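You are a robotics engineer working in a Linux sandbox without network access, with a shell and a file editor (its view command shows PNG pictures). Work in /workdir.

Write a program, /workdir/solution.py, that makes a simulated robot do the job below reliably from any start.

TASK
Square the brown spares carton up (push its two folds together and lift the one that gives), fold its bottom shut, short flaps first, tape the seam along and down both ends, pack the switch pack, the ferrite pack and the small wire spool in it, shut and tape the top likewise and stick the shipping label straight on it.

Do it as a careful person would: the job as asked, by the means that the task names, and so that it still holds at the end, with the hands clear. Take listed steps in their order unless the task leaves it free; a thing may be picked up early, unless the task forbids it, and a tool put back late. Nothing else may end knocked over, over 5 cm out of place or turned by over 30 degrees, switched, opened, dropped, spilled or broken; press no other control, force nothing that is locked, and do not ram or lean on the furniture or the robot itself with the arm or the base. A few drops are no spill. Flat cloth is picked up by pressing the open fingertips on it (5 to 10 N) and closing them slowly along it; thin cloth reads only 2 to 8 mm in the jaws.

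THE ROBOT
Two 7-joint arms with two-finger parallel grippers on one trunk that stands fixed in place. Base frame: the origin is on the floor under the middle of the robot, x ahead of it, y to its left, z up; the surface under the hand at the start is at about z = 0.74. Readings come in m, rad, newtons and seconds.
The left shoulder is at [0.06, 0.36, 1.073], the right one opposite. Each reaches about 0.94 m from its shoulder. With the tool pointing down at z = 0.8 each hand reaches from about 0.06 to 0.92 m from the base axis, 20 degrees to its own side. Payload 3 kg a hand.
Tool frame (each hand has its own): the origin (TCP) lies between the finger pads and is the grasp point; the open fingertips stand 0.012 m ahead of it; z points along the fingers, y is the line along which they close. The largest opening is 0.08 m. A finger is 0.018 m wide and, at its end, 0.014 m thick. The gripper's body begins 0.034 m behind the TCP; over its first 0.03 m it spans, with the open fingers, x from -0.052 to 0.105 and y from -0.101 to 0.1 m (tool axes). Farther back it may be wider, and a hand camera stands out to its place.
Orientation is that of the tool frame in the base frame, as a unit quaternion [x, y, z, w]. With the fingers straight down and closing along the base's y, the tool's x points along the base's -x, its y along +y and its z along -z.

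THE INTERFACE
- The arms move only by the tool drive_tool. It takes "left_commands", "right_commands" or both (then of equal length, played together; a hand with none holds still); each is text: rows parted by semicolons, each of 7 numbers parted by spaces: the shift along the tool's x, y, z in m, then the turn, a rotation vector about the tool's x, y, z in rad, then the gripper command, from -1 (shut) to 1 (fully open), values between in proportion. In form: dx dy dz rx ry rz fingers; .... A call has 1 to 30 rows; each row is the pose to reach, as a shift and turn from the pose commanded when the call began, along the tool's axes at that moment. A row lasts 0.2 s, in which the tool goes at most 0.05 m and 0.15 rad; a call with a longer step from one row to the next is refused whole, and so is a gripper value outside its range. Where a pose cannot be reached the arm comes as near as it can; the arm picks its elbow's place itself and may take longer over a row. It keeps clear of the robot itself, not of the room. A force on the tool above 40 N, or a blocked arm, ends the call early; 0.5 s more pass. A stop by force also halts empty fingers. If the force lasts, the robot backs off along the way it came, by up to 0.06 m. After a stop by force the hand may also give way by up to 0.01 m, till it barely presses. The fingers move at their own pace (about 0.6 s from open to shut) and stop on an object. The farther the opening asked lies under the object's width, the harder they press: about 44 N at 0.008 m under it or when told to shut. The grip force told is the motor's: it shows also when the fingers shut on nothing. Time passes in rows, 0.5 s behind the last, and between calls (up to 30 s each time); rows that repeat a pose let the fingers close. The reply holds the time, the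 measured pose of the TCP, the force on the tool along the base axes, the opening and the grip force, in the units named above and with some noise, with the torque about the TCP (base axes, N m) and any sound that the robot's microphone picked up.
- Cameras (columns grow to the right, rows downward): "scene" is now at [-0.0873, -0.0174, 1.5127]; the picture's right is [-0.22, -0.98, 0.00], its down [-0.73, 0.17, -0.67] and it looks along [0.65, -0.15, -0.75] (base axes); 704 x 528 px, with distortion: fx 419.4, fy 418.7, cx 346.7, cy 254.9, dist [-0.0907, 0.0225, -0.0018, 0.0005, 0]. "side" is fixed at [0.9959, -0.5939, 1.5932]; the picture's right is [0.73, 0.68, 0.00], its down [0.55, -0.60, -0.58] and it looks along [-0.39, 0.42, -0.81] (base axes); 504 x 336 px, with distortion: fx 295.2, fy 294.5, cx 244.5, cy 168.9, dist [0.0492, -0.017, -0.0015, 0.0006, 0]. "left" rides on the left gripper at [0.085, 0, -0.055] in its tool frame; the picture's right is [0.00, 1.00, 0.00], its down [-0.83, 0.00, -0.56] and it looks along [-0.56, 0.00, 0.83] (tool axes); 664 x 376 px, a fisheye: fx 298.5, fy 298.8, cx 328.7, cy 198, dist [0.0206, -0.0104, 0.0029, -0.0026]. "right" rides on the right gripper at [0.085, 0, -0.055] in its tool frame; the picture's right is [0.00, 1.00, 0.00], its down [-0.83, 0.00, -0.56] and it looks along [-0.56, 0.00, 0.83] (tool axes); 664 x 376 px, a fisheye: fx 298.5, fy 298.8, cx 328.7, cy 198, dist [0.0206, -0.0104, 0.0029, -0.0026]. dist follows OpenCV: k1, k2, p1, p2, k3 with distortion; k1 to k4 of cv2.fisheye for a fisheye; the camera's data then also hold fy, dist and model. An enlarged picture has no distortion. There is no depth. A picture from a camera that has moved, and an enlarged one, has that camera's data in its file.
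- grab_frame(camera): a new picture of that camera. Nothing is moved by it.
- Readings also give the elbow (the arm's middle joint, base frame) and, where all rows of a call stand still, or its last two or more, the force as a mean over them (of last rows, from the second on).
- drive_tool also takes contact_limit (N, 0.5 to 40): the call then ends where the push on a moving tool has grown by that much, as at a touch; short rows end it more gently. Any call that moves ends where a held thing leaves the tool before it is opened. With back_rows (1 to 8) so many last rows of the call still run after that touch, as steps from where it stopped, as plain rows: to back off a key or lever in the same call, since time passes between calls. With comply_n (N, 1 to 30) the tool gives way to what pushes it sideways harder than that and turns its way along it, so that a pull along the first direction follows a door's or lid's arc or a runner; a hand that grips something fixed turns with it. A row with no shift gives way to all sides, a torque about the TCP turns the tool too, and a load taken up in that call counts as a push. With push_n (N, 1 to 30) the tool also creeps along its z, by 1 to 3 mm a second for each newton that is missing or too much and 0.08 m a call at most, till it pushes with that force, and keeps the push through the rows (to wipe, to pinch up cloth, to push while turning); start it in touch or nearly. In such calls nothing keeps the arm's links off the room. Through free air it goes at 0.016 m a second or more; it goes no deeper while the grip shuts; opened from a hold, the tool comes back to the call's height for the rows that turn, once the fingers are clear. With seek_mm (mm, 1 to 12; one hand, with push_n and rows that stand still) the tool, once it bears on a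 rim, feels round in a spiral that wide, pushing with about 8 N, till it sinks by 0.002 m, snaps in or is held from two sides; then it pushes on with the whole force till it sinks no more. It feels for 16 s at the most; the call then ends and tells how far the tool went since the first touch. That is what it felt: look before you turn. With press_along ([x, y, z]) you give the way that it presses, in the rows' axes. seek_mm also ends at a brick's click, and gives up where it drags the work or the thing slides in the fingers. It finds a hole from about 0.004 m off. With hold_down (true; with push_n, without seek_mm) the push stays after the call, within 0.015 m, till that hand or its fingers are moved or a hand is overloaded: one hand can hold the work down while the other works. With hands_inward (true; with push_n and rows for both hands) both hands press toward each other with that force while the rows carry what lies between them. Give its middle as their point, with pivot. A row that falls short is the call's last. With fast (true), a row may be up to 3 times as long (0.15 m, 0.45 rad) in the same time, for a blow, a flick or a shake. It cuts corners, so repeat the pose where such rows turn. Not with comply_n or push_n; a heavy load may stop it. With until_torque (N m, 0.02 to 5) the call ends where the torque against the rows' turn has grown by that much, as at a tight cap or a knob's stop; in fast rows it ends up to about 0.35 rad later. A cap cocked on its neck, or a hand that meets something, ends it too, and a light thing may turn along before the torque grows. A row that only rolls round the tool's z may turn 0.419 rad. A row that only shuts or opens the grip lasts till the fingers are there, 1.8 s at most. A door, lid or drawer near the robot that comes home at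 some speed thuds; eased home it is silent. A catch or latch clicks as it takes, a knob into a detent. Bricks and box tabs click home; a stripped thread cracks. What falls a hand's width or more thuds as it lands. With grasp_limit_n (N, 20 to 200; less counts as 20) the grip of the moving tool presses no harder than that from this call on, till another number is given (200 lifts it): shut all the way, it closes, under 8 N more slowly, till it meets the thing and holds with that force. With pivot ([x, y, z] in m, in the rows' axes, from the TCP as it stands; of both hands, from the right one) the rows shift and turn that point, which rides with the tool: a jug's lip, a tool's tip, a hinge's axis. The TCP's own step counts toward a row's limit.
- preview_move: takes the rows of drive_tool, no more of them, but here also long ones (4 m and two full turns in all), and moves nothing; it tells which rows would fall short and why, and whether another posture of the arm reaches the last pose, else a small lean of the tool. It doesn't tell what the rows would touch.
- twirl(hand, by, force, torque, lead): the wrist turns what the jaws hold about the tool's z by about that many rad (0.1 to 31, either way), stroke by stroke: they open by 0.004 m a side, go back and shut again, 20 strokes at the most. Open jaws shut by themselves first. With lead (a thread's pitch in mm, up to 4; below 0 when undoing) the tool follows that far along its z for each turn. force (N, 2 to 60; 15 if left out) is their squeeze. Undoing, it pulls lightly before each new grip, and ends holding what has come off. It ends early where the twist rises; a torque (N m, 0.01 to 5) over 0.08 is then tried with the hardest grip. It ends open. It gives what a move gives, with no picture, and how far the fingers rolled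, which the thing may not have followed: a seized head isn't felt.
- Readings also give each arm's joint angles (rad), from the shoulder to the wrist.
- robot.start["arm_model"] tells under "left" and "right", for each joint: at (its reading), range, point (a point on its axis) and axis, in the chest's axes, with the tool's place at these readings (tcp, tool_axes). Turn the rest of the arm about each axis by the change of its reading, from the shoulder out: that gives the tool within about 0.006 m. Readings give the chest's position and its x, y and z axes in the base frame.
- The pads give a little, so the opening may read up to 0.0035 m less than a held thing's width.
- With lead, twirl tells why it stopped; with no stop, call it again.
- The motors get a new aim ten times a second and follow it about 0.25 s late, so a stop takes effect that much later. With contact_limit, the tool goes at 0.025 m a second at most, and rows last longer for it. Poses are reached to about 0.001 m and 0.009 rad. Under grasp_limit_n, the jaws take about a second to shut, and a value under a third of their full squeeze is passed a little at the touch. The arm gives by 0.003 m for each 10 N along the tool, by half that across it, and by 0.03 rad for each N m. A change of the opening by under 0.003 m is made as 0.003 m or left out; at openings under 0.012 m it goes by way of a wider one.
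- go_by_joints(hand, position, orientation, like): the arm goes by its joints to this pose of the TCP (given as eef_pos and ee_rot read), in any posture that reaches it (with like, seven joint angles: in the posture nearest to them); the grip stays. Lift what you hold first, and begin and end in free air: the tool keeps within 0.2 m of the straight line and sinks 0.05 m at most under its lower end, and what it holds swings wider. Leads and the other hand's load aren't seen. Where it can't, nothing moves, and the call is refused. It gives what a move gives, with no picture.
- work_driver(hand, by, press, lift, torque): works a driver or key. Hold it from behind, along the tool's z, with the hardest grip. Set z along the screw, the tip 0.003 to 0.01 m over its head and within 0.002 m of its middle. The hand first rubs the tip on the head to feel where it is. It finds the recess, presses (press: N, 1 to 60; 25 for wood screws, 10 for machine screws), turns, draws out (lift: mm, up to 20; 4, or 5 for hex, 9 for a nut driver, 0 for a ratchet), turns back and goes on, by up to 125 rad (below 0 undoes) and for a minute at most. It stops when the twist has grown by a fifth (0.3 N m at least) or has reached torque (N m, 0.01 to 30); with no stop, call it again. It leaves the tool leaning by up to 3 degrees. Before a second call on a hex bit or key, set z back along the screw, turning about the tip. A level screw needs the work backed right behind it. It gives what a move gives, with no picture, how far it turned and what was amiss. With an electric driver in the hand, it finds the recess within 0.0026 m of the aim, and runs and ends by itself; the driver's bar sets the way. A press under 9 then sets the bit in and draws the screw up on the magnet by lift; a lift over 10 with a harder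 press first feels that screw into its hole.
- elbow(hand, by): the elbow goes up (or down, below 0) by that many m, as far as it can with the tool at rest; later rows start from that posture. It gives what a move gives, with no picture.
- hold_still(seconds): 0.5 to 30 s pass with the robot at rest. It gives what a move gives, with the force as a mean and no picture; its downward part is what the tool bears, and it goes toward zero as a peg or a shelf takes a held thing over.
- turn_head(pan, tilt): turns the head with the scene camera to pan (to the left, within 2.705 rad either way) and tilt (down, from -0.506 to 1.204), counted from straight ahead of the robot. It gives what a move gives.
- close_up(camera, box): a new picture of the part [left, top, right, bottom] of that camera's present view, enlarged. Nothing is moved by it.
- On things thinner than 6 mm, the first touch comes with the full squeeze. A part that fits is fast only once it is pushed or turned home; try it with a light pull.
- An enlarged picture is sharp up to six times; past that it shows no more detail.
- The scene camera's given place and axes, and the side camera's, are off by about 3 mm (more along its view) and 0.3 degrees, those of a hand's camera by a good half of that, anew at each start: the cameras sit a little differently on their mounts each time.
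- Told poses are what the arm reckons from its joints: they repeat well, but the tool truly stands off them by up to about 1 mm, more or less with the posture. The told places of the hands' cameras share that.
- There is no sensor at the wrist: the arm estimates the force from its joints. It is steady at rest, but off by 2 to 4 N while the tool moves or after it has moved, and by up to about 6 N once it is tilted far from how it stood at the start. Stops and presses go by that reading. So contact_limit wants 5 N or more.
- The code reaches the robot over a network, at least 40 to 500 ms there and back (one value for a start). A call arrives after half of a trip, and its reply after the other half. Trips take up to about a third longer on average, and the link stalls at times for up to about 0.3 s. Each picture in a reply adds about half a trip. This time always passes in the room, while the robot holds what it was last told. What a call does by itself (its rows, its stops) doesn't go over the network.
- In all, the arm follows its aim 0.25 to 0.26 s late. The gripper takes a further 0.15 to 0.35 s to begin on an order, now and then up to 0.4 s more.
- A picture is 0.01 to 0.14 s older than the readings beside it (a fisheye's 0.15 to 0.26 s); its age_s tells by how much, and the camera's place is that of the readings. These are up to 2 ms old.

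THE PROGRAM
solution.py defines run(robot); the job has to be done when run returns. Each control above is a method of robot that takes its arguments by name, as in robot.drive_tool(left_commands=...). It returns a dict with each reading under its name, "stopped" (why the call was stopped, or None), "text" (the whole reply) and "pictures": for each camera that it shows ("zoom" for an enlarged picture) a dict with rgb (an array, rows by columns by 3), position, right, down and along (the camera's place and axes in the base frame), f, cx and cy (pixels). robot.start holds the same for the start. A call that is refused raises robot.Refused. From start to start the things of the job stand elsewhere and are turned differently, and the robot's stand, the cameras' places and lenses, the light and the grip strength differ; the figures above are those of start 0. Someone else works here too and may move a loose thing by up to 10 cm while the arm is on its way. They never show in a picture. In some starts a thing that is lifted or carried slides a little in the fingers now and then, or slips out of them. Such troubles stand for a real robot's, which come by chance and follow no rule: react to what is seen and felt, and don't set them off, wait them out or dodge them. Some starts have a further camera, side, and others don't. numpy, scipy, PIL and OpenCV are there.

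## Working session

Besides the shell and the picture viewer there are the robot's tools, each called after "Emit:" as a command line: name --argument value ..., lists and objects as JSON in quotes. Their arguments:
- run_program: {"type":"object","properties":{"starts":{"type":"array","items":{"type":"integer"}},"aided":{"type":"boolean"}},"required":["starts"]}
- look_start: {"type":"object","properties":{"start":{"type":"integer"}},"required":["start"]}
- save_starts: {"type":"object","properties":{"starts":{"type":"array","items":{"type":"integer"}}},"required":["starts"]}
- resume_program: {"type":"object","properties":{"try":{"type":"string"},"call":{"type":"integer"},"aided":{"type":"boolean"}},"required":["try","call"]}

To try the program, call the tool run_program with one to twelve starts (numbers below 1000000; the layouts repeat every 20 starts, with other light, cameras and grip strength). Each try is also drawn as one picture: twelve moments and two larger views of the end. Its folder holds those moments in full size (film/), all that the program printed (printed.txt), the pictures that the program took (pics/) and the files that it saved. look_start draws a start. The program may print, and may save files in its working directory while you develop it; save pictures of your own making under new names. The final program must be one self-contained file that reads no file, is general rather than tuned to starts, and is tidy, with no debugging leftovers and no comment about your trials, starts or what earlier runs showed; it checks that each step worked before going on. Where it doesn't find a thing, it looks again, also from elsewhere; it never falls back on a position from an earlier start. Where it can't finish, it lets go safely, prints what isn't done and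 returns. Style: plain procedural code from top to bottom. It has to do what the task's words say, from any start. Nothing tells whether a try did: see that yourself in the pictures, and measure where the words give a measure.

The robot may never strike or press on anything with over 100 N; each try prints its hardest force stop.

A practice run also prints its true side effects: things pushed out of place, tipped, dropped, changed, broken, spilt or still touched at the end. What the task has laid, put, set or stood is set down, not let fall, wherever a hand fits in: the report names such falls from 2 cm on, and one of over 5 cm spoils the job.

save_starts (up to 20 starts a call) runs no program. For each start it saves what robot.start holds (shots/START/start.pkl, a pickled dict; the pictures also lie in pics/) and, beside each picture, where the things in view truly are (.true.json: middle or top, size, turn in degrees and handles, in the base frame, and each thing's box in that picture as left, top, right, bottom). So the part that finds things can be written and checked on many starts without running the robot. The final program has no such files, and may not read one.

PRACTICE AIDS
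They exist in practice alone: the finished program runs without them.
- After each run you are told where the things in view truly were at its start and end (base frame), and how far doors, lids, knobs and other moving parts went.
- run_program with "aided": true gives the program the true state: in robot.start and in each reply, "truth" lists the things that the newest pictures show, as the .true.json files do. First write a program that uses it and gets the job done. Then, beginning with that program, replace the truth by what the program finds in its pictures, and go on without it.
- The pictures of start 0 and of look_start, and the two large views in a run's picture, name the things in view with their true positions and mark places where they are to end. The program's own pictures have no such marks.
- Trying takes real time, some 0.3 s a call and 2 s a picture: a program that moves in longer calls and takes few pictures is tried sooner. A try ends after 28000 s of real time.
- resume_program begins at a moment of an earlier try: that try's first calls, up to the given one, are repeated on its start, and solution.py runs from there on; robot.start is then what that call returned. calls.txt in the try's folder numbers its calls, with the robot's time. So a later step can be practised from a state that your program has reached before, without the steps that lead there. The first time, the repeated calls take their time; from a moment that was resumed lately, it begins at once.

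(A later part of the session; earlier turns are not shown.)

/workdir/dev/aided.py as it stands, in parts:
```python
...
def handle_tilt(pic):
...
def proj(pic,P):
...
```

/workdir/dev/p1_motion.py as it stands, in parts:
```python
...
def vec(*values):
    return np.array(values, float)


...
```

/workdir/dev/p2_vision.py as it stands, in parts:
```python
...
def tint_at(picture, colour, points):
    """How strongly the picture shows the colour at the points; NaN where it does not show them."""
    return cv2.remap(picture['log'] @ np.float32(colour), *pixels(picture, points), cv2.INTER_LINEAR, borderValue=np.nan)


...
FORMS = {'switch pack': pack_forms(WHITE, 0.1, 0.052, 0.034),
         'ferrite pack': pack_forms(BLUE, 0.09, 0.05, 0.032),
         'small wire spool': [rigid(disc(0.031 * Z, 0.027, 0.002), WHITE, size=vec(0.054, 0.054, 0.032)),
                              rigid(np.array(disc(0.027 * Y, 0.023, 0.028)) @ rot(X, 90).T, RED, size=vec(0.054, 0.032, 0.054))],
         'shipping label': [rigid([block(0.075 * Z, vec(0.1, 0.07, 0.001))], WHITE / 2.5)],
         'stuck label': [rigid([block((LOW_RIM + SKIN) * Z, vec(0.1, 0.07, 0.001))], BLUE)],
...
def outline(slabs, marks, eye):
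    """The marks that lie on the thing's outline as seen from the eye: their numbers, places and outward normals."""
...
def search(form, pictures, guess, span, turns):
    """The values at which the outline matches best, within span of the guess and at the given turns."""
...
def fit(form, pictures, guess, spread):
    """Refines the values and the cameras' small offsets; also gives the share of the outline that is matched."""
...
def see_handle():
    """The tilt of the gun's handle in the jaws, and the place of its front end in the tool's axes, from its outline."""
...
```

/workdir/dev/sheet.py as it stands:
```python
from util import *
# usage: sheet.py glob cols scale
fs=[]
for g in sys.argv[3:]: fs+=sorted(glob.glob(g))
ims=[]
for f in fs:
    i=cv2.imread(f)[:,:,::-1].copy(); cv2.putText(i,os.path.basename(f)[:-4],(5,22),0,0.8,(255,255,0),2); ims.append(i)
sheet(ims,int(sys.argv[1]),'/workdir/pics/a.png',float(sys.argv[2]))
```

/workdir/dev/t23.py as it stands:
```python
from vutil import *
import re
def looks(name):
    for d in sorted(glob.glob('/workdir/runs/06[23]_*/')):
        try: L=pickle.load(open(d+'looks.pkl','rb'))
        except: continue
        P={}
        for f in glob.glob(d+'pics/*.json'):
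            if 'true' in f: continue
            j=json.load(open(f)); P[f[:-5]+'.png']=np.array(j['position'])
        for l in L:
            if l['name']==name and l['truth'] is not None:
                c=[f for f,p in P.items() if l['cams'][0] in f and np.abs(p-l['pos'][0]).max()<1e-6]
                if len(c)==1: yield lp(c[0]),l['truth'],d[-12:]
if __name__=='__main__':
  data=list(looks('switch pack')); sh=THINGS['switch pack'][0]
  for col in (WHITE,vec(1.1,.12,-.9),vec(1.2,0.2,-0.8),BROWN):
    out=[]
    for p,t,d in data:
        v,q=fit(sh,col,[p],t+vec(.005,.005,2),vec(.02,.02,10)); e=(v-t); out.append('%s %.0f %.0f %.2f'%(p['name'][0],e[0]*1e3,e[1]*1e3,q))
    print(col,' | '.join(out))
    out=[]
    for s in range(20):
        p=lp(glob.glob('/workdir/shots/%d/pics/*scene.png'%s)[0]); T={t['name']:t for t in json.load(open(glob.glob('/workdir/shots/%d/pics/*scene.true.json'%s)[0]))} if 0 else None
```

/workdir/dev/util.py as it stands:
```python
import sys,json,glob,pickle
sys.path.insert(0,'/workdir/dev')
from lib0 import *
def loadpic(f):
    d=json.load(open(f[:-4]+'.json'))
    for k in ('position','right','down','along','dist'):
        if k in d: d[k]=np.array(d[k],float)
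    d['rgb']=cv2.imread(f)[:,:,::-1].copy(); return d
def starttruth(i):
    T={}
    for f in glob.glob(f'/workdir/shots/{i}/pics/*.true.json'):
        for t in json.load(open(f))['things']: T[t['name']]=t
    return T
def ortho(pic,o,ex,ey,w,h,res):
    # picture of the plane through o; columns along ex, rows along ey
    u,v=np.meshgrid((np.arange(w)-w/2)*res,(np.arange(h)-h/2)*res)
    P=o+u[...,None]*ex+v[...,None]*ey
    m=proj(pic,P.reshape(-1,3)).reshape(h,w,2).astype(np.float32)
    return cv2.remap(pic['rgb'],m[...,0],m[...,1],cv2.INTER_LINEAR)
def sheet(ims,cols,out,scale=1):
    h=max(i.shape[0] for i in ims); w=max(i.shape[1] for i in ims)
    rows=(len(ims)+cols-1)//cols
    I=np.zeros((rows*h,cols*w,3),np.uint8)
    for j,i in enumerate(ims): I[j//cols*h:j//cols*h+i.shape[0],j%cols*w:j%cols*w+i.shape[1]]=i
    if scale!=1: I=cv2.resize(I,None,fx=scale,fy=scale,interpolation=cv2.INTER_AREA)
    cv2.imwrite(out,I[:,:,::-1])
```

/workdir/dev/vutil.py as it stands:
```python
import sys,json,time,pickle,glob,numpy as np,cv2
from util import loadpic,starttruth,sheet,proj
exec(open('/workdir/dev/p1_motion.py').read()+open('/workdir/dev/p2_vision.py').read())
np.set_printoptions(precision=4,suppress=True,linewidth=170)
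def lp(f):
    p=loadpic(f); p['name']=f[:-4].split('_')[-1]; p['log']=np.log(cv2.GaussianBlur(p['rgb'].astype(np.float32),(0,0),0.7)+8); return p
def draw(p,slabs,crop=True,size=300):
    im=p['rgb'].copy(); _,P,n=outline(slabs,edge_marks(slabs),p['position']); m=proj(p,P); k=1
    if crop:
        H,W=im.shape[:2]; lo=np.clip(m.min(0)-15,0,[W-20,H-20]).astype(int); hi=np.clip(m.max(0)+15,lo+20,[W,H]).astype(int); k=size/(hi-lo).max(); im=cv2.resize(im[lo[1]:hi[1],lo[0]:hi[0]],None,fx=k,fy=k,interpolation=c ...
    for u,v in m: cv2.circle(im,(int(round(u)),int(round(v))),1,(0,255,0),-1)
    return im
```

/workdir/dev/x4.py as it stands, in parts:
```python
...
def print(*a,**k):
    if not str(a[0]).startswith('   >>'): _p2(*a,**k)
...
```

```bash
cd /workdir && grep -v '>>' runs/063_start36/log.txt | cut -c1-210 | head -120
```

```text
0 == survey #0
  see#5 lying_carton s q0.97 (0.483 -0.060) -3 2 
  see#6 tape gun s q0.73 (0.560 -0.447) 13 ERR 10.4 2.2 0.4
1 == open_up #6
  see#10 lying_carton lrs q0.91 (0.481 -0.061) -3 2 ERR 1.7 1.4 0.1 0.0
  see#21 lying_carton lrs q0.86 (0.479 -0.063) -3 34 ERR 1.0 1.6 0.2 1.0
2 == stand_up #21
  plan? stand_up 0.64 
  plan? stand_up 1.23 
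  plan? stand_up 3.19 
  plan stand_up 0.64 {'l': array([-0.42, -1.05,  0.61,  2.82,  0.9 ,  0.59, -2.08])}
#29 at flap t=52 L [ 0.3746 -0.0966  0.8299] [-1.3  0.2 -0.6] w0.0599 R [ 0.4    -0.5999  1.1499] [-0.6  0.3 -0.1] w0.0792 None bb=0 bt=0 bw=147 fb=0 ft=0 lb=0 lt=0 lw=33 rb=-0 rt=-0 rw=33
#31 lifted t=54 L [ 0.3948 -0.0966  0.9095] [-0.6 -0.6 -0.3] w0.0033 R [ 0.4    -0.5999  1.1499] [ 0.1  0.9 -0.1] w0.0792 None bb=-6 bt=-0 bw=157 fb=0 ft=2 lb=0 lt=-1 lw=23 rb=-0 rt=1 rw=23
#34 hanging t=62 L [ 0.4696 -0.0972  0.977 ] [-0.4  0.3 -0.7] w0.0033 R [ 0.4    -0.5999  1.1499] [-0.2  1.  -0.9] w0.0792 ([0.484, -0.2, 0.862], 22.0, 86) bb=-3 bt=-0 bw=138 fb=0 ft=1 lb=0 lt=-1 lw=42 rb=-0 rw
#38 standing t=66 L [ 0.4695 -0.098   1.0355] [-0.6  0.9 -3.7] w0.0525 R [ 0.4    -0.5999  1.1498] [-0.2  1.5 -0.1] w0.0792 ([0.479, -0.199, 0.861], 22.0, 90) bb=-1 bt=-1 bw=141 fb=0 ft=1 lb=0 lt=-1 lw=39 rb=-0
3 == square_up #38
  see#42 standing_carton lrs q0.85 (0.514 -0.131) 22 39 2 0 -0 -0 ERR -0.9 1.3 -0.3 0.5 1.7 0.3 0.6 -0.3
  plan? square_up 0.85 
  plan? square_up 2.06 
  plan? square_up 0.70 
  plan? square_up 2.23 
  plan? square_up 2.14 
  plan square_up 0.70 {'l': array([-0.9 , -1.05,  0.66,  2.57,  1.04,  1.35, -0.19]), 'r': array([-1.52,  0.63,  1.87,  1.91, -0.14,  1.95, -3.08])}
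#49 pinched t=89 L [ 0.4721 -0.0944  0.965 ] [-0.3  0.4  0.2] w0.0033 R [ 0.556  -0.1665  0.9648] [-2.2  2.9  1.1] w0.0033 ([0.478, -0.197, 0.862], 22.0, 90) bb=-1 bt=-1 bw=141 fb=-0 ft=1 lb=0 lw=39 rb=-0 rt=1 
#51 bent t=93 L [ 0.3526 -0.0977  0.9521] [8.1 0.7 0. ] w0.0033 R [ 0.6759 -0.1619  0.9518] [-10.5   0.5   2.7] w0.0033 ([0.584, -0.16, 0.861], 22.0, 90) bb=-40 bw=45 fb=-40 ft=0 lb=0 lt=-1 lw=135 rb=-0 rt=1 rw
#55 squared t=99 L [ 0.3813 -0.0613  1.0572] [ 0.2  0.3 -0.4] w0.0281 R [ 0.6575 -0.1936  1.0517] [-1.4  1.2  0.5] w0.0281 ([0.543, -0.201, 0.861], 22.0, 90) bb=-20 bt=0 bw=90 fb=-20 ft=1 lb=0 lw=90 rb=-0 rt=1 
  see#61 standing_carton lrs q0.84 (0.515 -0.129) 22 91 1 1 -20 -21 ERR 0.8 1.4 -0.4 0.6 0.9 0.7 -0.3 -1.3
4 == spread_long_flaps #61
  see#71 standing_carton lrs q0.80 (0.512 -0.128) 22 88 1 1 -53 -52 ERR -0.1 1.4 0.1 0.8 0.9 1.5 -0.8 0.1
5 == crease_short_flaps #71
  see#82 standing_carton lrs q0.88 (0.520 -0.128) 21 86 48 48 -53 -52 ERR 0.1 1.4 0.2 0.2 2.8 2.9 -1.1 0.1
6 == fold_long_flaps #82
  plan fold_long_flaps 0.32 {'l': array([-0.66, -0.72,  0.38,  2.54,  1.05,  1.42, -1.82]), 'r': array([-1.91,  1.15,  2.36,  2.53, -0.86,  1.29, -1.11])}
#89 short flaps held t=167 L [0.4099 0.0453 1.0267] [-0.4  0.2  1.1] w0.0799 R [ 0.5685 -0.1536  0.9096] [-0.8 -0.3 15.5] w0.0596 ([0.542, -0.202, 0.861], 21.0, 90) bb=-52 bt=1 bw=93 fb=-53 ft=-0 lb=85 lw=87 rb
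#93 left flap t=178 L [ 0.4659 -0.1004  0.9292] [ 1.3 -2.9  6.5] w0.0799 R [ 0.5681 -0.1534  0.9056] [-0.6  2.5  4.7] w0.0599 ([0.541, -0.2, 0.861], 21.0, 90) bb=82 bt=4 bw=93 fb=-59 ft=-2 lb=90 lw=87 rb=91 rt=
#98 right flap t=190 L [ 0.4664 -0.0992  0.9261] [ 1.6 -1.9  5.3] w0.0799 R [ 0.57   -0.1456  0.9242] [-1.8  3.6  8.7] w0.0636 ([0.543, -0.198, 0.861], 22.0, 90) bb=87 bt=4 bw=92 fb=90 ft=1 lb=90 lw=88 rb=90 rt
#103 taken over t=200 L [ 0.4763 -0.1428  0.9244] [ 1.4 -1.   9. ] w0.0799 R [ 0.588  -0.1938  1.0196] [-2.9  0.3 -2. ] w0.0636 ([0.543, -0.198, 0.861], 22.0, 90) bb=90 bt=4 bw=92 fb=90 ft=1 lb=90 lt=-1 lw=88 r
  see#106 standing_carton rs q0.72 (0.518 -0.122) 22 87 88 88 89 89 ERR 0.3 3.8 -0.2 -0.1 -1.7 -1.7 -1.4 -1.4
7 == take_gun #106
  plan take_gun 0.39 {'r': array([-0.48, -0.61,  0.5 ,  2.32,  0.29,  1.38, -0.35])}
  see#110 tape gun r q0.98 (0.550 -0.449) 14 ERR 0.4 0.1 1.0
  see#112 tape gun r q0.96 (0.553 -0.449) 14 ERR 2.6 -0.1 0.6
#118 gun upright t=225 L [ 0.4762 -0.1429  0.9244] [ 0.1 -0.7  9.5] w0.0799 R [ 0.7199 -0.0286  1.1222] [-3.4  0.8 -5.4] w0.0218 ([0.543, -0.198, 0.861], 22.0, 90) bb=90 bw=92 fb=90 ft=2 lb=90 lt=-1 lw=88 rb=90
  tilt [-0.3481 -0.0233  0.0003 -0.0012]
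8 == lay_tape #119
#122 feel 0.002 0.4 t=230 L [ 0.4763 -0.143   0.9244] [ 0.4 -0.5  9.1] w0.0799 R [ 0.7083 -0.0343  1.0323] [-2.6  0.4 -5. ] w0.0218 
#123 feel 0.000 0.5 t=231 L [ 0.4763 -0.143   0.9244] [ 0.3 -0.6  9. ] w0.0799 R [ 0.7067 -0.0344  1.0326] [-2.5  0.5 -4.1] w0.0218 
#124 feel -0.002 0.9 t=232 L [ 0.4763 -0.143   0.9244] [ 0.4 -0.5  9.1] w0.0799 R [ 0.7049 -0.0355  1.0326] [-2.1  0.6 -4.6] w0.0218 
#125 feel -0.004 2.7 t=234 L [ 0.4763 -0.143   0.9244] [-0.2 -0.3  9.7] w0.0799 R [ 0.7032 -0.0356  1.0322] [-0.6  1.7 -4.9] w0.0218 
#126 feel -0.006 3.3 t=235 L [ 0.4762 -0.143   0.9244] [ 0.3 -0.7  9.3] w0.0799 R [ 0.7018 -0.0368  1.033 ] [ 0.1  1.4 -3.8] w0.0218 
#127 feel -0.008 4.5 t=236 L [ 0.476  -0.143   0.9244] [-0.6 -0.5  9.3] w0.0799 R [ 0.7002 -0.0369  1.0329] [ 1.4  1.3 -2.7] w0.0218 
#128 feel -0.010 4.5 t=237 L [ 0.4758 -0.1432  0.9243] [-1.3 -0.9  9.5] w0.0799 R [ 0.6987 -0.038   1.0328] [ 1.4  1.3 -4.6] w0.0222 
#132 far wall t=241 L [ 0.4758 -0.1433  0.9243] [-0.8 -1.2  9.1] w0.0799 R [ 0.6686 -0.0495  1.1164] [-3.5 -0.1 -5.1] w0.0218 ([0.542, -0.198, 0.861], 22.0, 90) bb=90 bw=92 fb=90 ft=2 lb=90 lt=-1 lw=88 rb=90 rw
#134 feel 0.002 0.9 t=244 L [ 0.4758 -0.1433  0.9243] [-1.  -1.1  9. ] w0.0799 R [ 0.6682 -0.0494  1.1043] [-2.9 -0.1 -4.4] w0.0218 
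#135 feel 0.000 0.4 t=245 L [ 0.4758 -0.1433  0.9243] [-0.9 -1.2  9. ] w0.0799 R [ 0.668  -0.0495  1.1028] [-2.4  1.1 -4.9] w0.0218 
#136 feel -0.002 3.0 t=246 L [ 0.4758 -0.1433  0.9243] [-0.6 -1.2  8.8] w0.0799 R [ 0.6678 -0.049   1.101 ] [-2.9  1.5 -2.3] w0.0218 
#137 feel -0.004 7.3 t=247 L [ 0.4758 -0.1433  0.9242] [-0.4 -1.3  8.6] w0.0799 R [ 0.6685 -0.0492  1.1007] [-2.3  0.8  2. ] w0.0218 
#138 feel -0.006 10.4 t=248 L [ 0.4758 -0.1433  0.924 ] [-0.5 -1.3  8.1] w0.0799 R [ 0.6686 -0.0492  1.1004] [-1.4  0.3  5.1] w0.0218 
#146 along t=264 L [ 0.4574 -0.0789  0.9243] [-0.3 -0.6  9.5] w0.0799 R [ 0.364  -0.1726  1.0938] [-3.   0.   2.7] w0.0226 ([0.542, -0.199, 0.861], 22.0, 90) bb=90 bt=3 bw=92 fb=90 lb=90 lt=-1 lw=88 rb=90 rw=88
#149 feel 0.002 -0.3 t=272 L [ 0.4575 -0.0791  0.9244] [ 0.9 -0.6  9.1] w0.0799 R [ 0.2684 -0.2105  0.9932] [-4.  -0.2 -5.6] w0.0218 
#150 feel 0.000 2.0 t=273 L [ 0.4574 -0.0789  0.9243] [0.8 0.  9.5] w0.0799 R [ 0.2694 -0.2092  0.9931] [-6.4 -0.4 -5.2] w0.0218 
#151 feel -0.002 3.5 t=274 L [ 0.4581 -0.0786  0.9244] [ 1.3 -0.1  9.5] w0.0799 R [ 0.271  -0.2088  0.9931] [-7.8 -0.9 -4.9] w0.0218 
#152 feel -0.004 3.7 t=275 L [ 0.4586 -0.0782  0.9244] [ 2.4 -0.6 10. ] w0.0799 R [ 0.2726 -0.2084  0.9932] [-7.9 -1.2 -4.4] w0.0218 
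#153 feel -0.006 5.2 t=276 L [ 0.4588 -0.0779  0.9241] [ 3.  -0.1  8.8] w0.0799 R [ 0.2742 -0.2072  0.9929] [-9.4 -1.5 -3.7] w0.0218 
#154 cut 46 t=279 L [ 0.4588 -0.078   0.924 ] [ 1.7  0.7 10.2] w0.0799 R [ 0.2951 -0.1992  1.0131] [-5.9  0.  -4.5] w0.0222 
#155 cut 42 t=280 L [ 0.4587 -0.0779  0.9241] [ 3.  -0.3  7. ] w0.0799 R [ 0.3056 -0.1954  1.0201] [-4.7 -0.9 -6. ] w0.0222 
#156 cut 38 t=282 L [ 0.4588 -0.0782  0.9241] [2.2 0.4 7.7] w0.0799 R [ 0.3152 -0.1905  1.027 ] [-9.3 -2.1 -2.6] w0.0222 
#161 taped t=286 L [ 0.4587 -0.0786  0.9242] [ 0.7 -0.1  9. ] w0.0799 R [ 0.3079 -0.1937  1.128 ] [-3.4  0.  -4.3] w0.0222 ([0.545, -0.197, 0.861], 23.0, 90) bb=90 bt=2 bw=92 fb=90 lb=90 lt=-1 lw=88 rb=90 rw=88
9 == put_gun_back #161
  see#170 standing_carton lrs q0.89 (0.519 -0.123) 22 88 90 90 89 89 ERR 0.8 2.2 -0.5 0.4 0.1 0.1 -1.4 -1.3
10 == turn_over #170
#174 squeezed t=311 L [ 0.4467 -0.0534  0.8929] [-3.6 10.4  1.1] w0.0799 R [ 0.5172 -0.2236  0.8917] [ 1.6 -6.7 -1. ] w0.0799 ([0.544, -0.196, 0.861], 22.0, 90) bb=90 bt=1 bw=92 fb=90 ft=1 lb=90 lt=-1 lw=88 rb=
  see#187 standing_carton lrs q0.87 (0.520 -0.120) 22 93 1 -0 -0 2 ERR 1.1 2.6 -0.2 1.0 0.5 1.2 -1.1 0.4
11 == spread_long_flaps #187
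  see#197 standing_carton lrs q0.72 (0.521 -0.122) 22 93 0 -1 -55 -51 ERR 2.4 -1.2 -0.3 1.0 -0.6 0.2 -2.0 3.5
12 == pack #197
  see#198 shipping label s q0.80 (0.596 0.286) -3 ERR -9.4 -3.3 1.7
  see#199 switch pack s q0.57 (0.663 0.315) 161 ERR 245.7 100.5 70.1
  see#205 switch pack s q0.89 (0.424 0.217) 91 ERR 6.8 2.8 0.4
  see#207 switch pack l q0.76 (0.417 0.213) 91 ERR 0.1 -1.5 -0.1
  see#214 switch pack l q0.70 (0.400 0.208) 91 ERR 0.1 -5.9 -0.3
  see#216 switch pack l q0.73 (0.401 0.205) 91 ERR 0.6 -8.7 -0.3
#219 gripped t=393 L [0.4007 0.2045 0.777 ] [-1.  -1.6  0.5] w0.0503 R [ 0.4002 -0.6003  1.1503] [ 0.  -0.1 -0.2] w0.0795 ([0.55, -0.191, 0.787], -158.0, 90) bb=90 bt=-53 bw=92 lb=90 lt=-1 lw=88 rb=90 rt=1 rw=8
#224 inside t=402 L [ 0.5693 -0.1043  0.8116] [-1.1  0.5  3.8] w0.0503 R [ 0.4    -0.6003  1.1504] [-0.3  0.2  0.1] w0.0795 ([0.55, -0.191, 0.787], -158.0, 90) bb=90 bt=-53 bw=92 fb=90 ft=-58 lb=90 lt=-1 lw=88 
  see#230 standing_carton lrs q0.73 (0.522 -0.122) 22 93 0 -1 -55 -51 ERR 3.3 -1.3 -0.4 1.0 -0.5 -0.2 -2.1 3.8
13 == pack #230
  see#231 shipping label s q0.79 (0.596 0.286) -4 ERR -9.0 -2.6 1.1
  see#232 ferrite pack s q1.00 (0.519 0.180) 73 ERR 6.4 3.3 1.4
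  see#236 ferrite pack l q1.00 (0.513 0.177) 72 ERR 0.3 0.4 0.3
  see#238 ferrite pack l q1.00 (0.513 0.177) 72 ERR -0.1 0.2 0.2
#241 gripped t=424 L [0.5125 0.1772 0.7738] [-1.5  1.4  0.2] w0.0492 R [ 0.4001 -0.5999  1.1499] [-0.2  0.  -0.7] w0.0795 ([0.55, -0.191, 0.787], -158.0, 90) bb=90 bt=-53 bw=92 fb=90 lb=90 lt=-1 lw=88 rb=90 rw=
#246 inside t=432 L [ 0.47   -0.1435  0.8111] [-1.4 -0.9  2.5] w0.0492 R [ 0.4001 -0.5999  1.1499] [-1.   1.7 -1.1] w0.0795 ([0.55, -0.191, 0.787], -158.0, 90) bb=90 bt=-53 bw=92 fb=90 ft=-60 lb=90 lw=88 rb=90 
  see#252 standing_carton lrs q0.72 (0.521 -0.123) 22 93 0 -1 -55 -51 ERR 2.6 -0.7 -0.4 0.9 -0.8 -0.1 -2.1 3.5
14 == pack #252
  see#253 shipping label s q0.78 (0.596 0.286) -4 ERR -8.8 -2.5 1.2
  see#254 small wire spool s q1.00 (0.456 0.323) -0 ERR 2.5 0.5 0.0
  see#258 small wire spool l q1.00 (0.453 0.324) -4 ERR -0.8 0.6 0.0
  see#260 small wire spool l q1.00 (0.454 0.323) -4 ERR -0.1 0.3 0.0
#263 gripped t=455 L [0.4531 0.3224 0.7697] [-0.4  0.8  1.8] w0.0536 R [ 0.3998 -0.5999  1.1502] [-1.4  1.7 -0.6] w0.0795 ([0.55, -0.192, 0.787], -158.0, 90) bb=90 bt=-53 bw=92 lb=90 lt=-1 lw=88
#268 inside t=464 L [ 0.5683 -0.1047  0.8133] [-1.6  0.7  1.1] w0.0536 R [ 0.3998 -0.5999  1.1502] [-1.4  1.2  0. ] w0.0795 ([0.55, -0.192, 0.787], -158.0, 90) bb=90 bt=-53 bw=92 fb=90 ft=-55 lb=90 lt=-1 lw=88 
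  see#274 standing_carton lrs q0.72 (0.521 -0.123) 22 93 0 -1 -55 -51 ERR 2.9 -0.8 -0.5 1.0 -0.5 -0.0 -2.2 3.6
15 == crease_short_flaps #274
  see#285 standing_carton lrs q0.86 (0.525 -0.122) 24 93 47 47 -53 -53 ERR 1.9 1.5 -0.5 0.3 1.4 1.6 -0.4 1.9
16 == fold_long_flaps #285
  plan fold_long_flaps 0.33 {'l': None, 'r': array([-1.91,  1.16,  2.35,  2.52, -0.85,  1.28, -1.17])}
#291 short flaps held t=507 L [0.405  0.0443 0.9505] [ 1.6 -1.3  0. ] w0.0799 R [ 0.5746 -0.1455  0.8299] [0.6 0.7 7.2] w0.0603 ([0.558, -0.192, 0.787], -155.0, 90) bb=90 bt=-53 bw=92 fb=90 ft=-59 lb=90 lt=93 l
#295 left flap t=517 L [ 0.4691 -0.0986  0.8534] [ 3.3 -3.4  6.3] w0.0799 R [ 0.5742 -0.1449  0.8288] [-0.4  1.6  4.5] w0.0603 ([0.557, -0.188, 0.787], -155.0, 90) bb=90 bt=85 bw=92 fb=90 ft=-61 lb=90 lt=94 lw=
#300 right flap t=530 L [ 0.4684 -0.0967  0.8525] [-0.4 -0.9  5.5] w0.0799 R [ 0.5751 -0.1364  0.8499] [-5.   1.1 11. ] w0.0644 ([0.557, -0.186, 0.787], -155.0, 90) bb=90 bt=87 bw=92 fb=90 ft=90 lb=90 lt=90 lw=
#305 taken over t=540 L [ 0.4815 -0.1401  0.8501] [ 0.9 -2.2  8.5] w0.0799 R [ 0.5967 -0.1838  0.9456] [-2.6 -0.5 -2.2] w0.0644 ([0.557, -0.186, 0.787], -155.0, 90) bb=90 bt=90 bw=92 fb=90 ft=90 lb=90 lt=90 rb=
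  see#308 standing_carton rs q0.66 (0.523 -0.114) 25 92 88 88 88 89 ERR 1.2 3.4 0.5 -0.5 -1.7 -1.7 -1.8 -0.9
17 == take_gun #308
  see#312 tape gun r q0.96 (0.549 -0.451) 14 ERR -0.4 -1.3 0.0
  see#314 tape gun r q0.89 (0.550 -0.450) 14 ERR 0.6 0.2 0.1
#320 gun upright t=565 L [ 0.4815 -0.14    0.85  ] [0.9 0.4 9.2] w0.0799 R [ 0.7186 -0.0081  1.0461] [-4.7  0.4 -4.7] w0.0218 ([0.557, -0.186, 0.787], -155.0, 90) bb=90 bt=90 bw=92 fb=90 ft=90 lt=90 rb=90 rt=90
  tilt [-0.1614 -0.0239  0.0002 -0.0012]
18 == lay_tape #321
#324 feel 0.002 -0.9 t=570 L [ 0.4815 -0.14    0.85  ] [1.  0.6 9.2] w0.0799 R [ 0.7073 -0.014   0.9559] [-4.6 -0.5 -4.4] w0.0218 
#325 feel 0.000 0.2 t=571 L [ 0.4815 -0.14    0.85  ] [0.9 0.6 9. ] w0.0799 R [ 0.7054 -0.0145  0.9558] [-3.3 -0.7 -5.2] w0.0218 
#326 feel -0.002 0.9 t=572 L [ 0.4815 -0.14    0.85  ] [1.  0.3 9.2] w0.0799 R [ 0.7036 -0.0154  0.9566] [-2.6 -0.5 -4.7] w0.0218 
#327 feel -0.004 2.7 t=573 L [ 0.4815 -0.14    0.85  ] [0.9 0.6 8.9] w0.0799 R [ 0.7019 -0.0167  0.9569] [-1.4  1.3 -5.2] w0.0218 
```

```bash
cd /workdir/dev && cat > t28.py <<'EOF'
from vutil import *
import vutil
exec(open('aided.py').read())
for f in sorted(glob.glob('/workdir/runs/06[23]*/pics/*right.png'))+sorted(glob.glob('/workdir/runs/04[139]*/pics/*right.png'))[::3]:
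    p=lp(f); m=handle_tilt(p)
    if m is None or abs(m[1]+0.022)>0.012 or m[2]>0.002: continue
    Ct=np.array([[0,1,0],[-0.8267,0,-0.5627],[-0.5627,0,0.8267]]); Cw=np.array([p['right'],p['down'],p['along']]); A=Cw.T@Ct
    vutil.pictures_of=lambda c:[p]; vutil.pose_of=lambda h:(p['position']-A@vec(0.085,0,-0.055),A); vutil.reading=lambda h,n:0.022
    try: t,e=see_handle(); print(f[14:25],f[-13:-4],'old %.1f %.4f'%(m[0],m[1]),'new %.1f'%t,e)
    except RuntimeError as e: print(f,m,e)
EOF
OMP_NUM_THREADS=1 python3 t28.py
```

```text
062_start32 129_right old -0.4 -0.0259 new 0.5 [ 0.0263  0.     -0.0147]
063_start21 149_right old 0.8 -0.0244 new 0.5 [ 0.0252  0.     -0.0142]
063_start32 136_right old -0.9 -0.0267 new 0.4 [ 0.0273  0.     -0.0151]
063_start36 138_right old -0.3 -0.0233 new -0.1 [ 0.0185  0.     -0.0115]
063_start36 346_right old -0.2 -0.0239 new 0.0 [ 0.0207  0.     -0.0124]
043_start16 097_right old -0.2 -0.0240 new 0.9 [ 0.0189  0.     -0.0117]
043_start16 104_right old 0.7 -0.0230 new 0.6 [ 0.0196  0.     -0.012 ]
049_start16 202_right old 2.6 -0.0208 new 2.0 [ 0.0168  0.     -0.0108]
049_start16 208_right old 2.2 -0.0208 new 1.7 [ 0.0176  0.     -0.0112]
049_start16 216_right old 1.0 -0.0221 new 1.4 [ 0.0172  0.     -0.011 ]
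049_start16 223_right old -0.9 -0.0244 new 1.0 [ 0.018   0.     -0.0113]
```

```bash
cd /workdir/dev && cat > t29.py <<'EOF'
from t23 import *
import vutil
ims=[]
for p,t,d in looks('tape gun'):
    out=[]
    for F in FORMS['tape gun']:
        v,q=fit(F,[p],t+vec(.005,.005,2),vec(.02,.02,10)); e=(v-t); out.append('%.1f %.1f %.1f q%.2f'%(e[0]*1e3,e[1]*1e3,e[2],q))
        if F['roll']==0 and len(ims)<6 and p['name']!='scene': ims.append(draw(p,F['shape'](v),size=400))
    print(d,p['name'],' | '.join(out))
sheet(ims,3,'/workdir/pics/a.png')
for s in range(20):
    p=lp(glob.glob('/workdir/shots/%d/pics/*scene.png'%s)[0]); T=starttruth(s); c=T['brown spares carton']['centre']; g=T.get('red tape gun')
    t0=time.time(); F=FORMS['tape gun'][0]
    v,q=fit(F,[p],search(F,[p],vec(c[0]+0.04,c[1]-0.38,0),0.22,range(-48,49,8)),vec(.02,.02,10))
    print(s,'q%.2f'%q,v.round(3),g and ((v[:2]-g['centre'][:2])*1e3).round(0),g and round(v[2]-g['yaw']),'%.1fs'%(time.time()-t0))
EOF
OMP_NUM_THREADS=1 python3 t29.py
```

```text
062_start32/ right 0.0 -0.4 0.0 q0.62 | 27.4 9.1 14.2 q0.17 | 7.3 -10.8 0.4 q0.31 | -19.4 -11.6 3.4 q0.24
062_start32/ right 0.6 -0.1 0.0 q0.54 | 32.6 11.0 14.4 q0.14 | 2.3 -13.0 -0.0 q0.56 | 10.5 -4.8 2.4 q0.42
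063_start21/ right 0.8 -0.1 0.0 q0.53 | 28.4 10.6 4.0 q0.10 | 7.9 -22.3 0.2 q0.34 | -8.1 5.4 12.5 q0.16
063_start21/ right -0.9 0.4 0.4 q0.44 | 32.5 5.9 14.7 q0.18 | -2.7 -12.5 0.3 q0.51 | 0.1 -7.1 2.4 q0.45
063_start32/ right -0.2 -0.5 0.0 q0.58 | 26.9 12.6 7.4 q0.21 | 7.9 -11.0 0.2 q0.31 | -15.9 -10.3 3.7 q0.22
063_start32/ right 0.3 -0.3 -0.1 q0.51 | 29.4 10.5 14.5 q0.15 | 1.5 -12.9 0.2 q0.55 | 8.1 -5.5 2.4 q0.42
063_start36/ right 2.9 0.7 1.0 q0.56 | 30.6 9.7 15.8 q0.20 | 7.7 -10.2 1.0 q0.33 | 5.0 -4.5 4.3 q0.22
063_start36/ right 2.9 0.7 1.0 q0.46 | 30.8 10.6 15.8 q0.16 | 2.7 -11.9 1.3 q0.55 | 7.5 -5.9 3.2 q0.44
063_start36/ right 2.5 -0.3 0.1 q0.52 | 31.3 9.1 14.4 q0.24 | 5.6 -11.6 0.3 q0.29 | -19.8 -13.3 2.4 q0.26
063_start36/ right 2.4 1.1 0.2 q0.46 | 23.6 10.1 16.1 q0.15 | 4.2 -11.3 0.3 q0.55 | 12.4 -3.7 2.6 q0.39
0 q0.89 [ 0.623 -0.645  9.642] [ 3. -3.] 0 0.4s
1 q0.88 [ 0.544 -0.627  5.474] [ 8. -5.] -1 0.5s
2 q0.74 [ 0.73  -0.525  5.615] [-1.  6.] 0 0.4s
3 q0.81 [  0.485  -0.604 -16.347] [-0. -7.] 0 0.4s
4 q0.95 [  0.638  -0.482 -10.929] None None 0.5s
5 q0.95 [ 0.679 -0.604 -8.227] None None 0.4s
6 q0.88 [ 0.606 -0.614 -7.203] None None 0.5s
7 q0.96 [ 0.57  -0.379 -1.224] [-10.   1.] 1 0.5s
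8 q0.98 [ 0.476 -0.41  17.437] None None 0.6s
9 q0.81 [ 0.601 -0.514 -2.169] None None 0.4s
10 q0.55 [ 0.746 -0.577 -3.279] None None 0.5s
11 q0.80 [  0.579  -0.611 -12.174] None None 0.5s
12 q0.88 [ 0.69  -0.535 15.045] None None 0.6s
13 q0.89 [ 0.635 -0.445 -5.827] None None 0.4s
14 q0.61 [ 0.684 -0.481 12.644] [5. 8.] 1 0.7s
15 q0.95 [ 0.607 -0.423  2.954] None None 0.5s
16 q0.90 [ 0.555 -0.443 13.009] None None 0.6s
17 q0.90 [ 0.646 -0.538 -2.806] None None 0.5s
18 q0.78 [ 0.681 -0.652  4.572] None None 0.5s
19 q0.93 [ 0.504 -0.571 -4.612] None None 0.4s
```

View /workdir/pics/a.png

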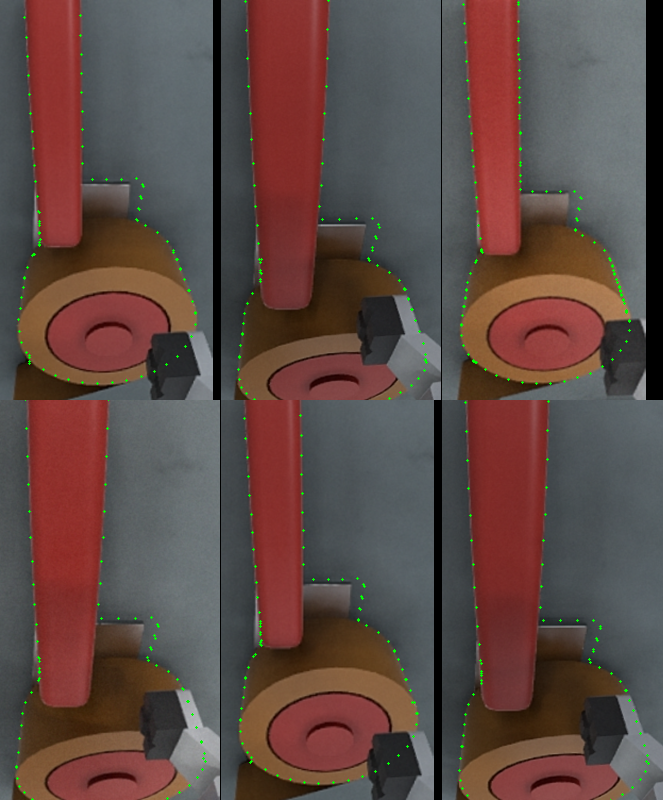

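```bash
cd /workdir/dev && grep -n -A8 "def gun\|THINGS = " old/p2_vision.py | head -40; ls /workdir/runs/028_start*/pics /workdir/runs/030_start*/pics | grep -v json | tr '\n' ' '; ls /workdir/runs/028_start*/ /workdir/runs/030_start*/film
```

```text
92:THINGS = {'switch pack': (rigid([block(0.017 * Z, vec(0.1, 0.052, 0.034))]), WHITE),
93-          'ferrite pack': (rigid([block(0.016 * Z, vec(0.09, 0.05, 0.032))]), BLUE),
94-          'small wire spool': (rigid(disc(0.031 * Z, 0.027, 0.002)), WHITE),
95-          'shipping label': (rigid([block(0.075 * Z, vec(0.1, 0.07, 0.001))]), WHITE / 2.5),
96-          'tape gun': (rigid([block(vec(-0.0875, -0.017, 0.029), vec(0.131, 0.022, 0.034))] + disc(vec(0.037, 0.009, 0.0545), 0.037, 0.002)), RED)}
97-
98-
99-def edge_marks(slabs):
100-    """Places along all edges: the slab's number, the edge's axis, and the shares of the slab's four vectors."""
/workdir/runs/028_start11/pics: 152_scene.png 164_right.png 165_scene.png 166_scene.png 167_zoom.png 168_side.png 169_zoom.png 170_left.png 171_zoom.png  /workdir/runs/030_start11/pics: 171_zoom.png 174_right.png 175_zoom.png 176_scene.png 177_zoom.png /workdir/runs/028_start11/:
calls.txt
film
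film.png
pics
printed.txt
solution.py
states.pkl

/workdir/runs/030_start11/film:
00_201s.png
01_201s.png
02_214s.png
03_214s.png
04_214s.png
05_214s.png
06_220s.png
07_220s.png
08_220s.png
09_220s.png
10_221s.png
11_221s.png
```

```bash
cd /workdir/dev && python3 sheet.py 4 0.55 '/workdir/runs/028_start11/pics/16[4-9]*.png' '/workdir/runs/030_start11/pics/17[4-7]*.png'; tail -5 /workdir/runs/028_start11/printed.txt | cut -c1-400; tail -3 /workdir/runs/030_start11/printed.txt | cut -c1-400
```

```text
   q right [-0.157, 0.368, -0.014, 1.789, 1.482, 1.712, 0.976] torque [-0.36, -0.14, -0.13] gripF 21.0
#124  t=213.9 L [0.4721, -0.1355, 0.9267] [1.4, 0.9, 9.5] 0.0799 R [0.682, -0.1469, 1.1444] [0.2, 0.8, 2.3] 0.0
   q right [-0.049, 0.347, 0.07, 1.822, 1.562, 1.539, 0.972] torque [-0.3, -0.05, -0.1] gripF 21.5
    None
  look#126  ([0.505, -0.223, 0.861], 0.0, 90) bb=86 bt=-0 bw=93 fb=87 ft=4 lb=90 lt=-1 lw=87 rb=90
   >> ['heard: thud']
   !! right off by 0.0264
{'name': 'red tape gun', 'centre': [0.471, -0.686, 0.768], 'size': [0.307, 0.125, 0.058], 'yaw': 44.0, 'tilt': 174, 'foot_top_z': [0.725, 0.81], 'handles': [[0.392, -0.738, 0.761]]}
```

View /workdir/pics/a.png

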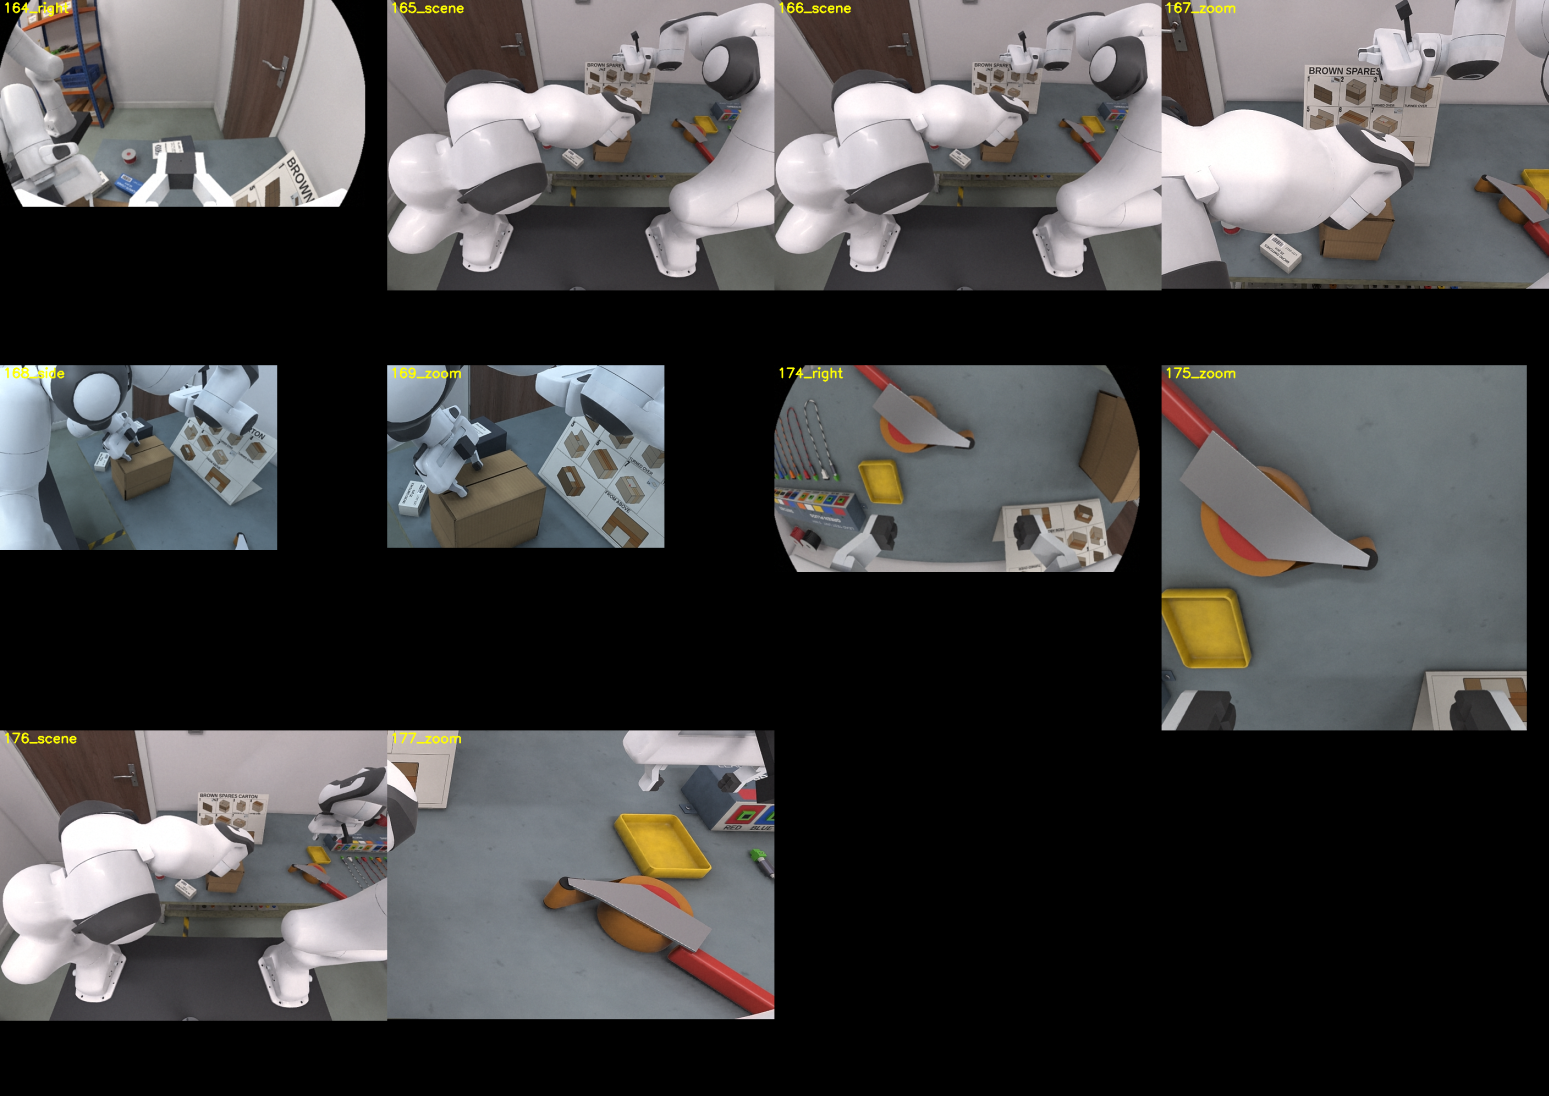

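```bash
cd /workdir/dev && cat > t30.py <<'EOF'
from t23 import *
import vutil
def show(p,F,v,size=400):
    slabs=F['shape'](v); _,P,n=outline(slabs,F['marks'],p['position']); m=proj(p,P); im=p['rgb'].copy()
    steps=np.linspace(-.004,.004,41); across=P[:,None]+steps[:,None]*n[:,None]; w=(0.003 if p['name']=='scene' else 0.001)*n[:,None]
    drop=tint_at(p,F['colour'],across-w)-tint_at(p,F['colour'],across+w); ok=np.nan_to_num(drop[:,10:31]).max(1)>0.15; shown=np.isfinite(drop[:,20])
    m=m[shown]; ok=ok[shown]
    H,W=im.shape[:2]; lo=np.clip(m.min(0)-15,0,[W-20,H-20]).astype(int); hi=np.clip(m.max(0)+15,lo+20,[W,H]).astype(int); k=size/(hi-lo).max(); im=cv2.resize(im[lo[1]:hi[1],lo[0]:hi[0]],None,fx=k,fy=k,interpolation=cv2.INTER_CUBIC); m=(m-lo+0.5)*k-0.5
    for (a,b),o in zip(m,ok): cv2.circle(im,(int(round(a)),int(round(b))),2,(0,255,0) if o else (0,0,255),-1)
    return im
if __name__=='__main__':
  ims=[]
  for p,t,d in list(looks('tape gun'))[:2]:
    F=FORMS['tape gun'][0]; v,q=fit(F,[p],t,vec(.02,.02,10)); ims.append(show(p,F,v))
  for f in ('028_start11/pics/165_scene','030_start11/pics/174_right','030_start11/pics/176_scene'):
    p=lp('/workdir/runs/'+f+'.png'); R=[]
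    for F in FORMS['tape gun']:
        t0=time.time(); v,q=fit(F,[p],search(F,[p],vec(0.56,-0.6,0),0.22,range(-180,180,10)),vec(.02,.02,10)); print(f[-9:],F['roll'],v.round(3),'q%.2f %.1fs'%(q,time.time()-t0)); R.append((q,v,F))
    q,v,F=R[1]; ims.append(show(p,F,v))
  sheet(ims,3,'/workdir/pics/a.png')
EOF
OMP_NUM_THREADS=1 python3 t30.py
```

```text
165_scene 0 [ 0.532 -0.624 15.186] q0.52 1.8s
165_scene 180 [ 0.547 -0.661 20.944] q0.71 1.3s
165_scene 90 [ 0.538 -0.644 21.687] q0.62 1.6s
165_scene -90 [  0.458  -0.606 173.83 ] q0.31 1.3s
174_right 0 [ 0.474 -0.691 19.241] q0.08 1.4s
174_right 180 [ 0.472 -0.687 44.812] q0.51 1.4s
174_right 90 [ 0.461 -0.678 41.35 ] q0.34 1.3s
174_right -90 [ 0.461 -0.673 43.105] q0.22 1.3s
176_scene 0 [ 0.447 -0.657 41.079] q0.54 1.3s
176_scene 180 [ 0.472 -0.689 46.627] q0.78 1.4s
176_scene 90 [ 0.461 -0.672 49.049] q0.61 1.6s
176_scene -90 [  0.614  -0.769 148.304] q0.13 1.3s
```

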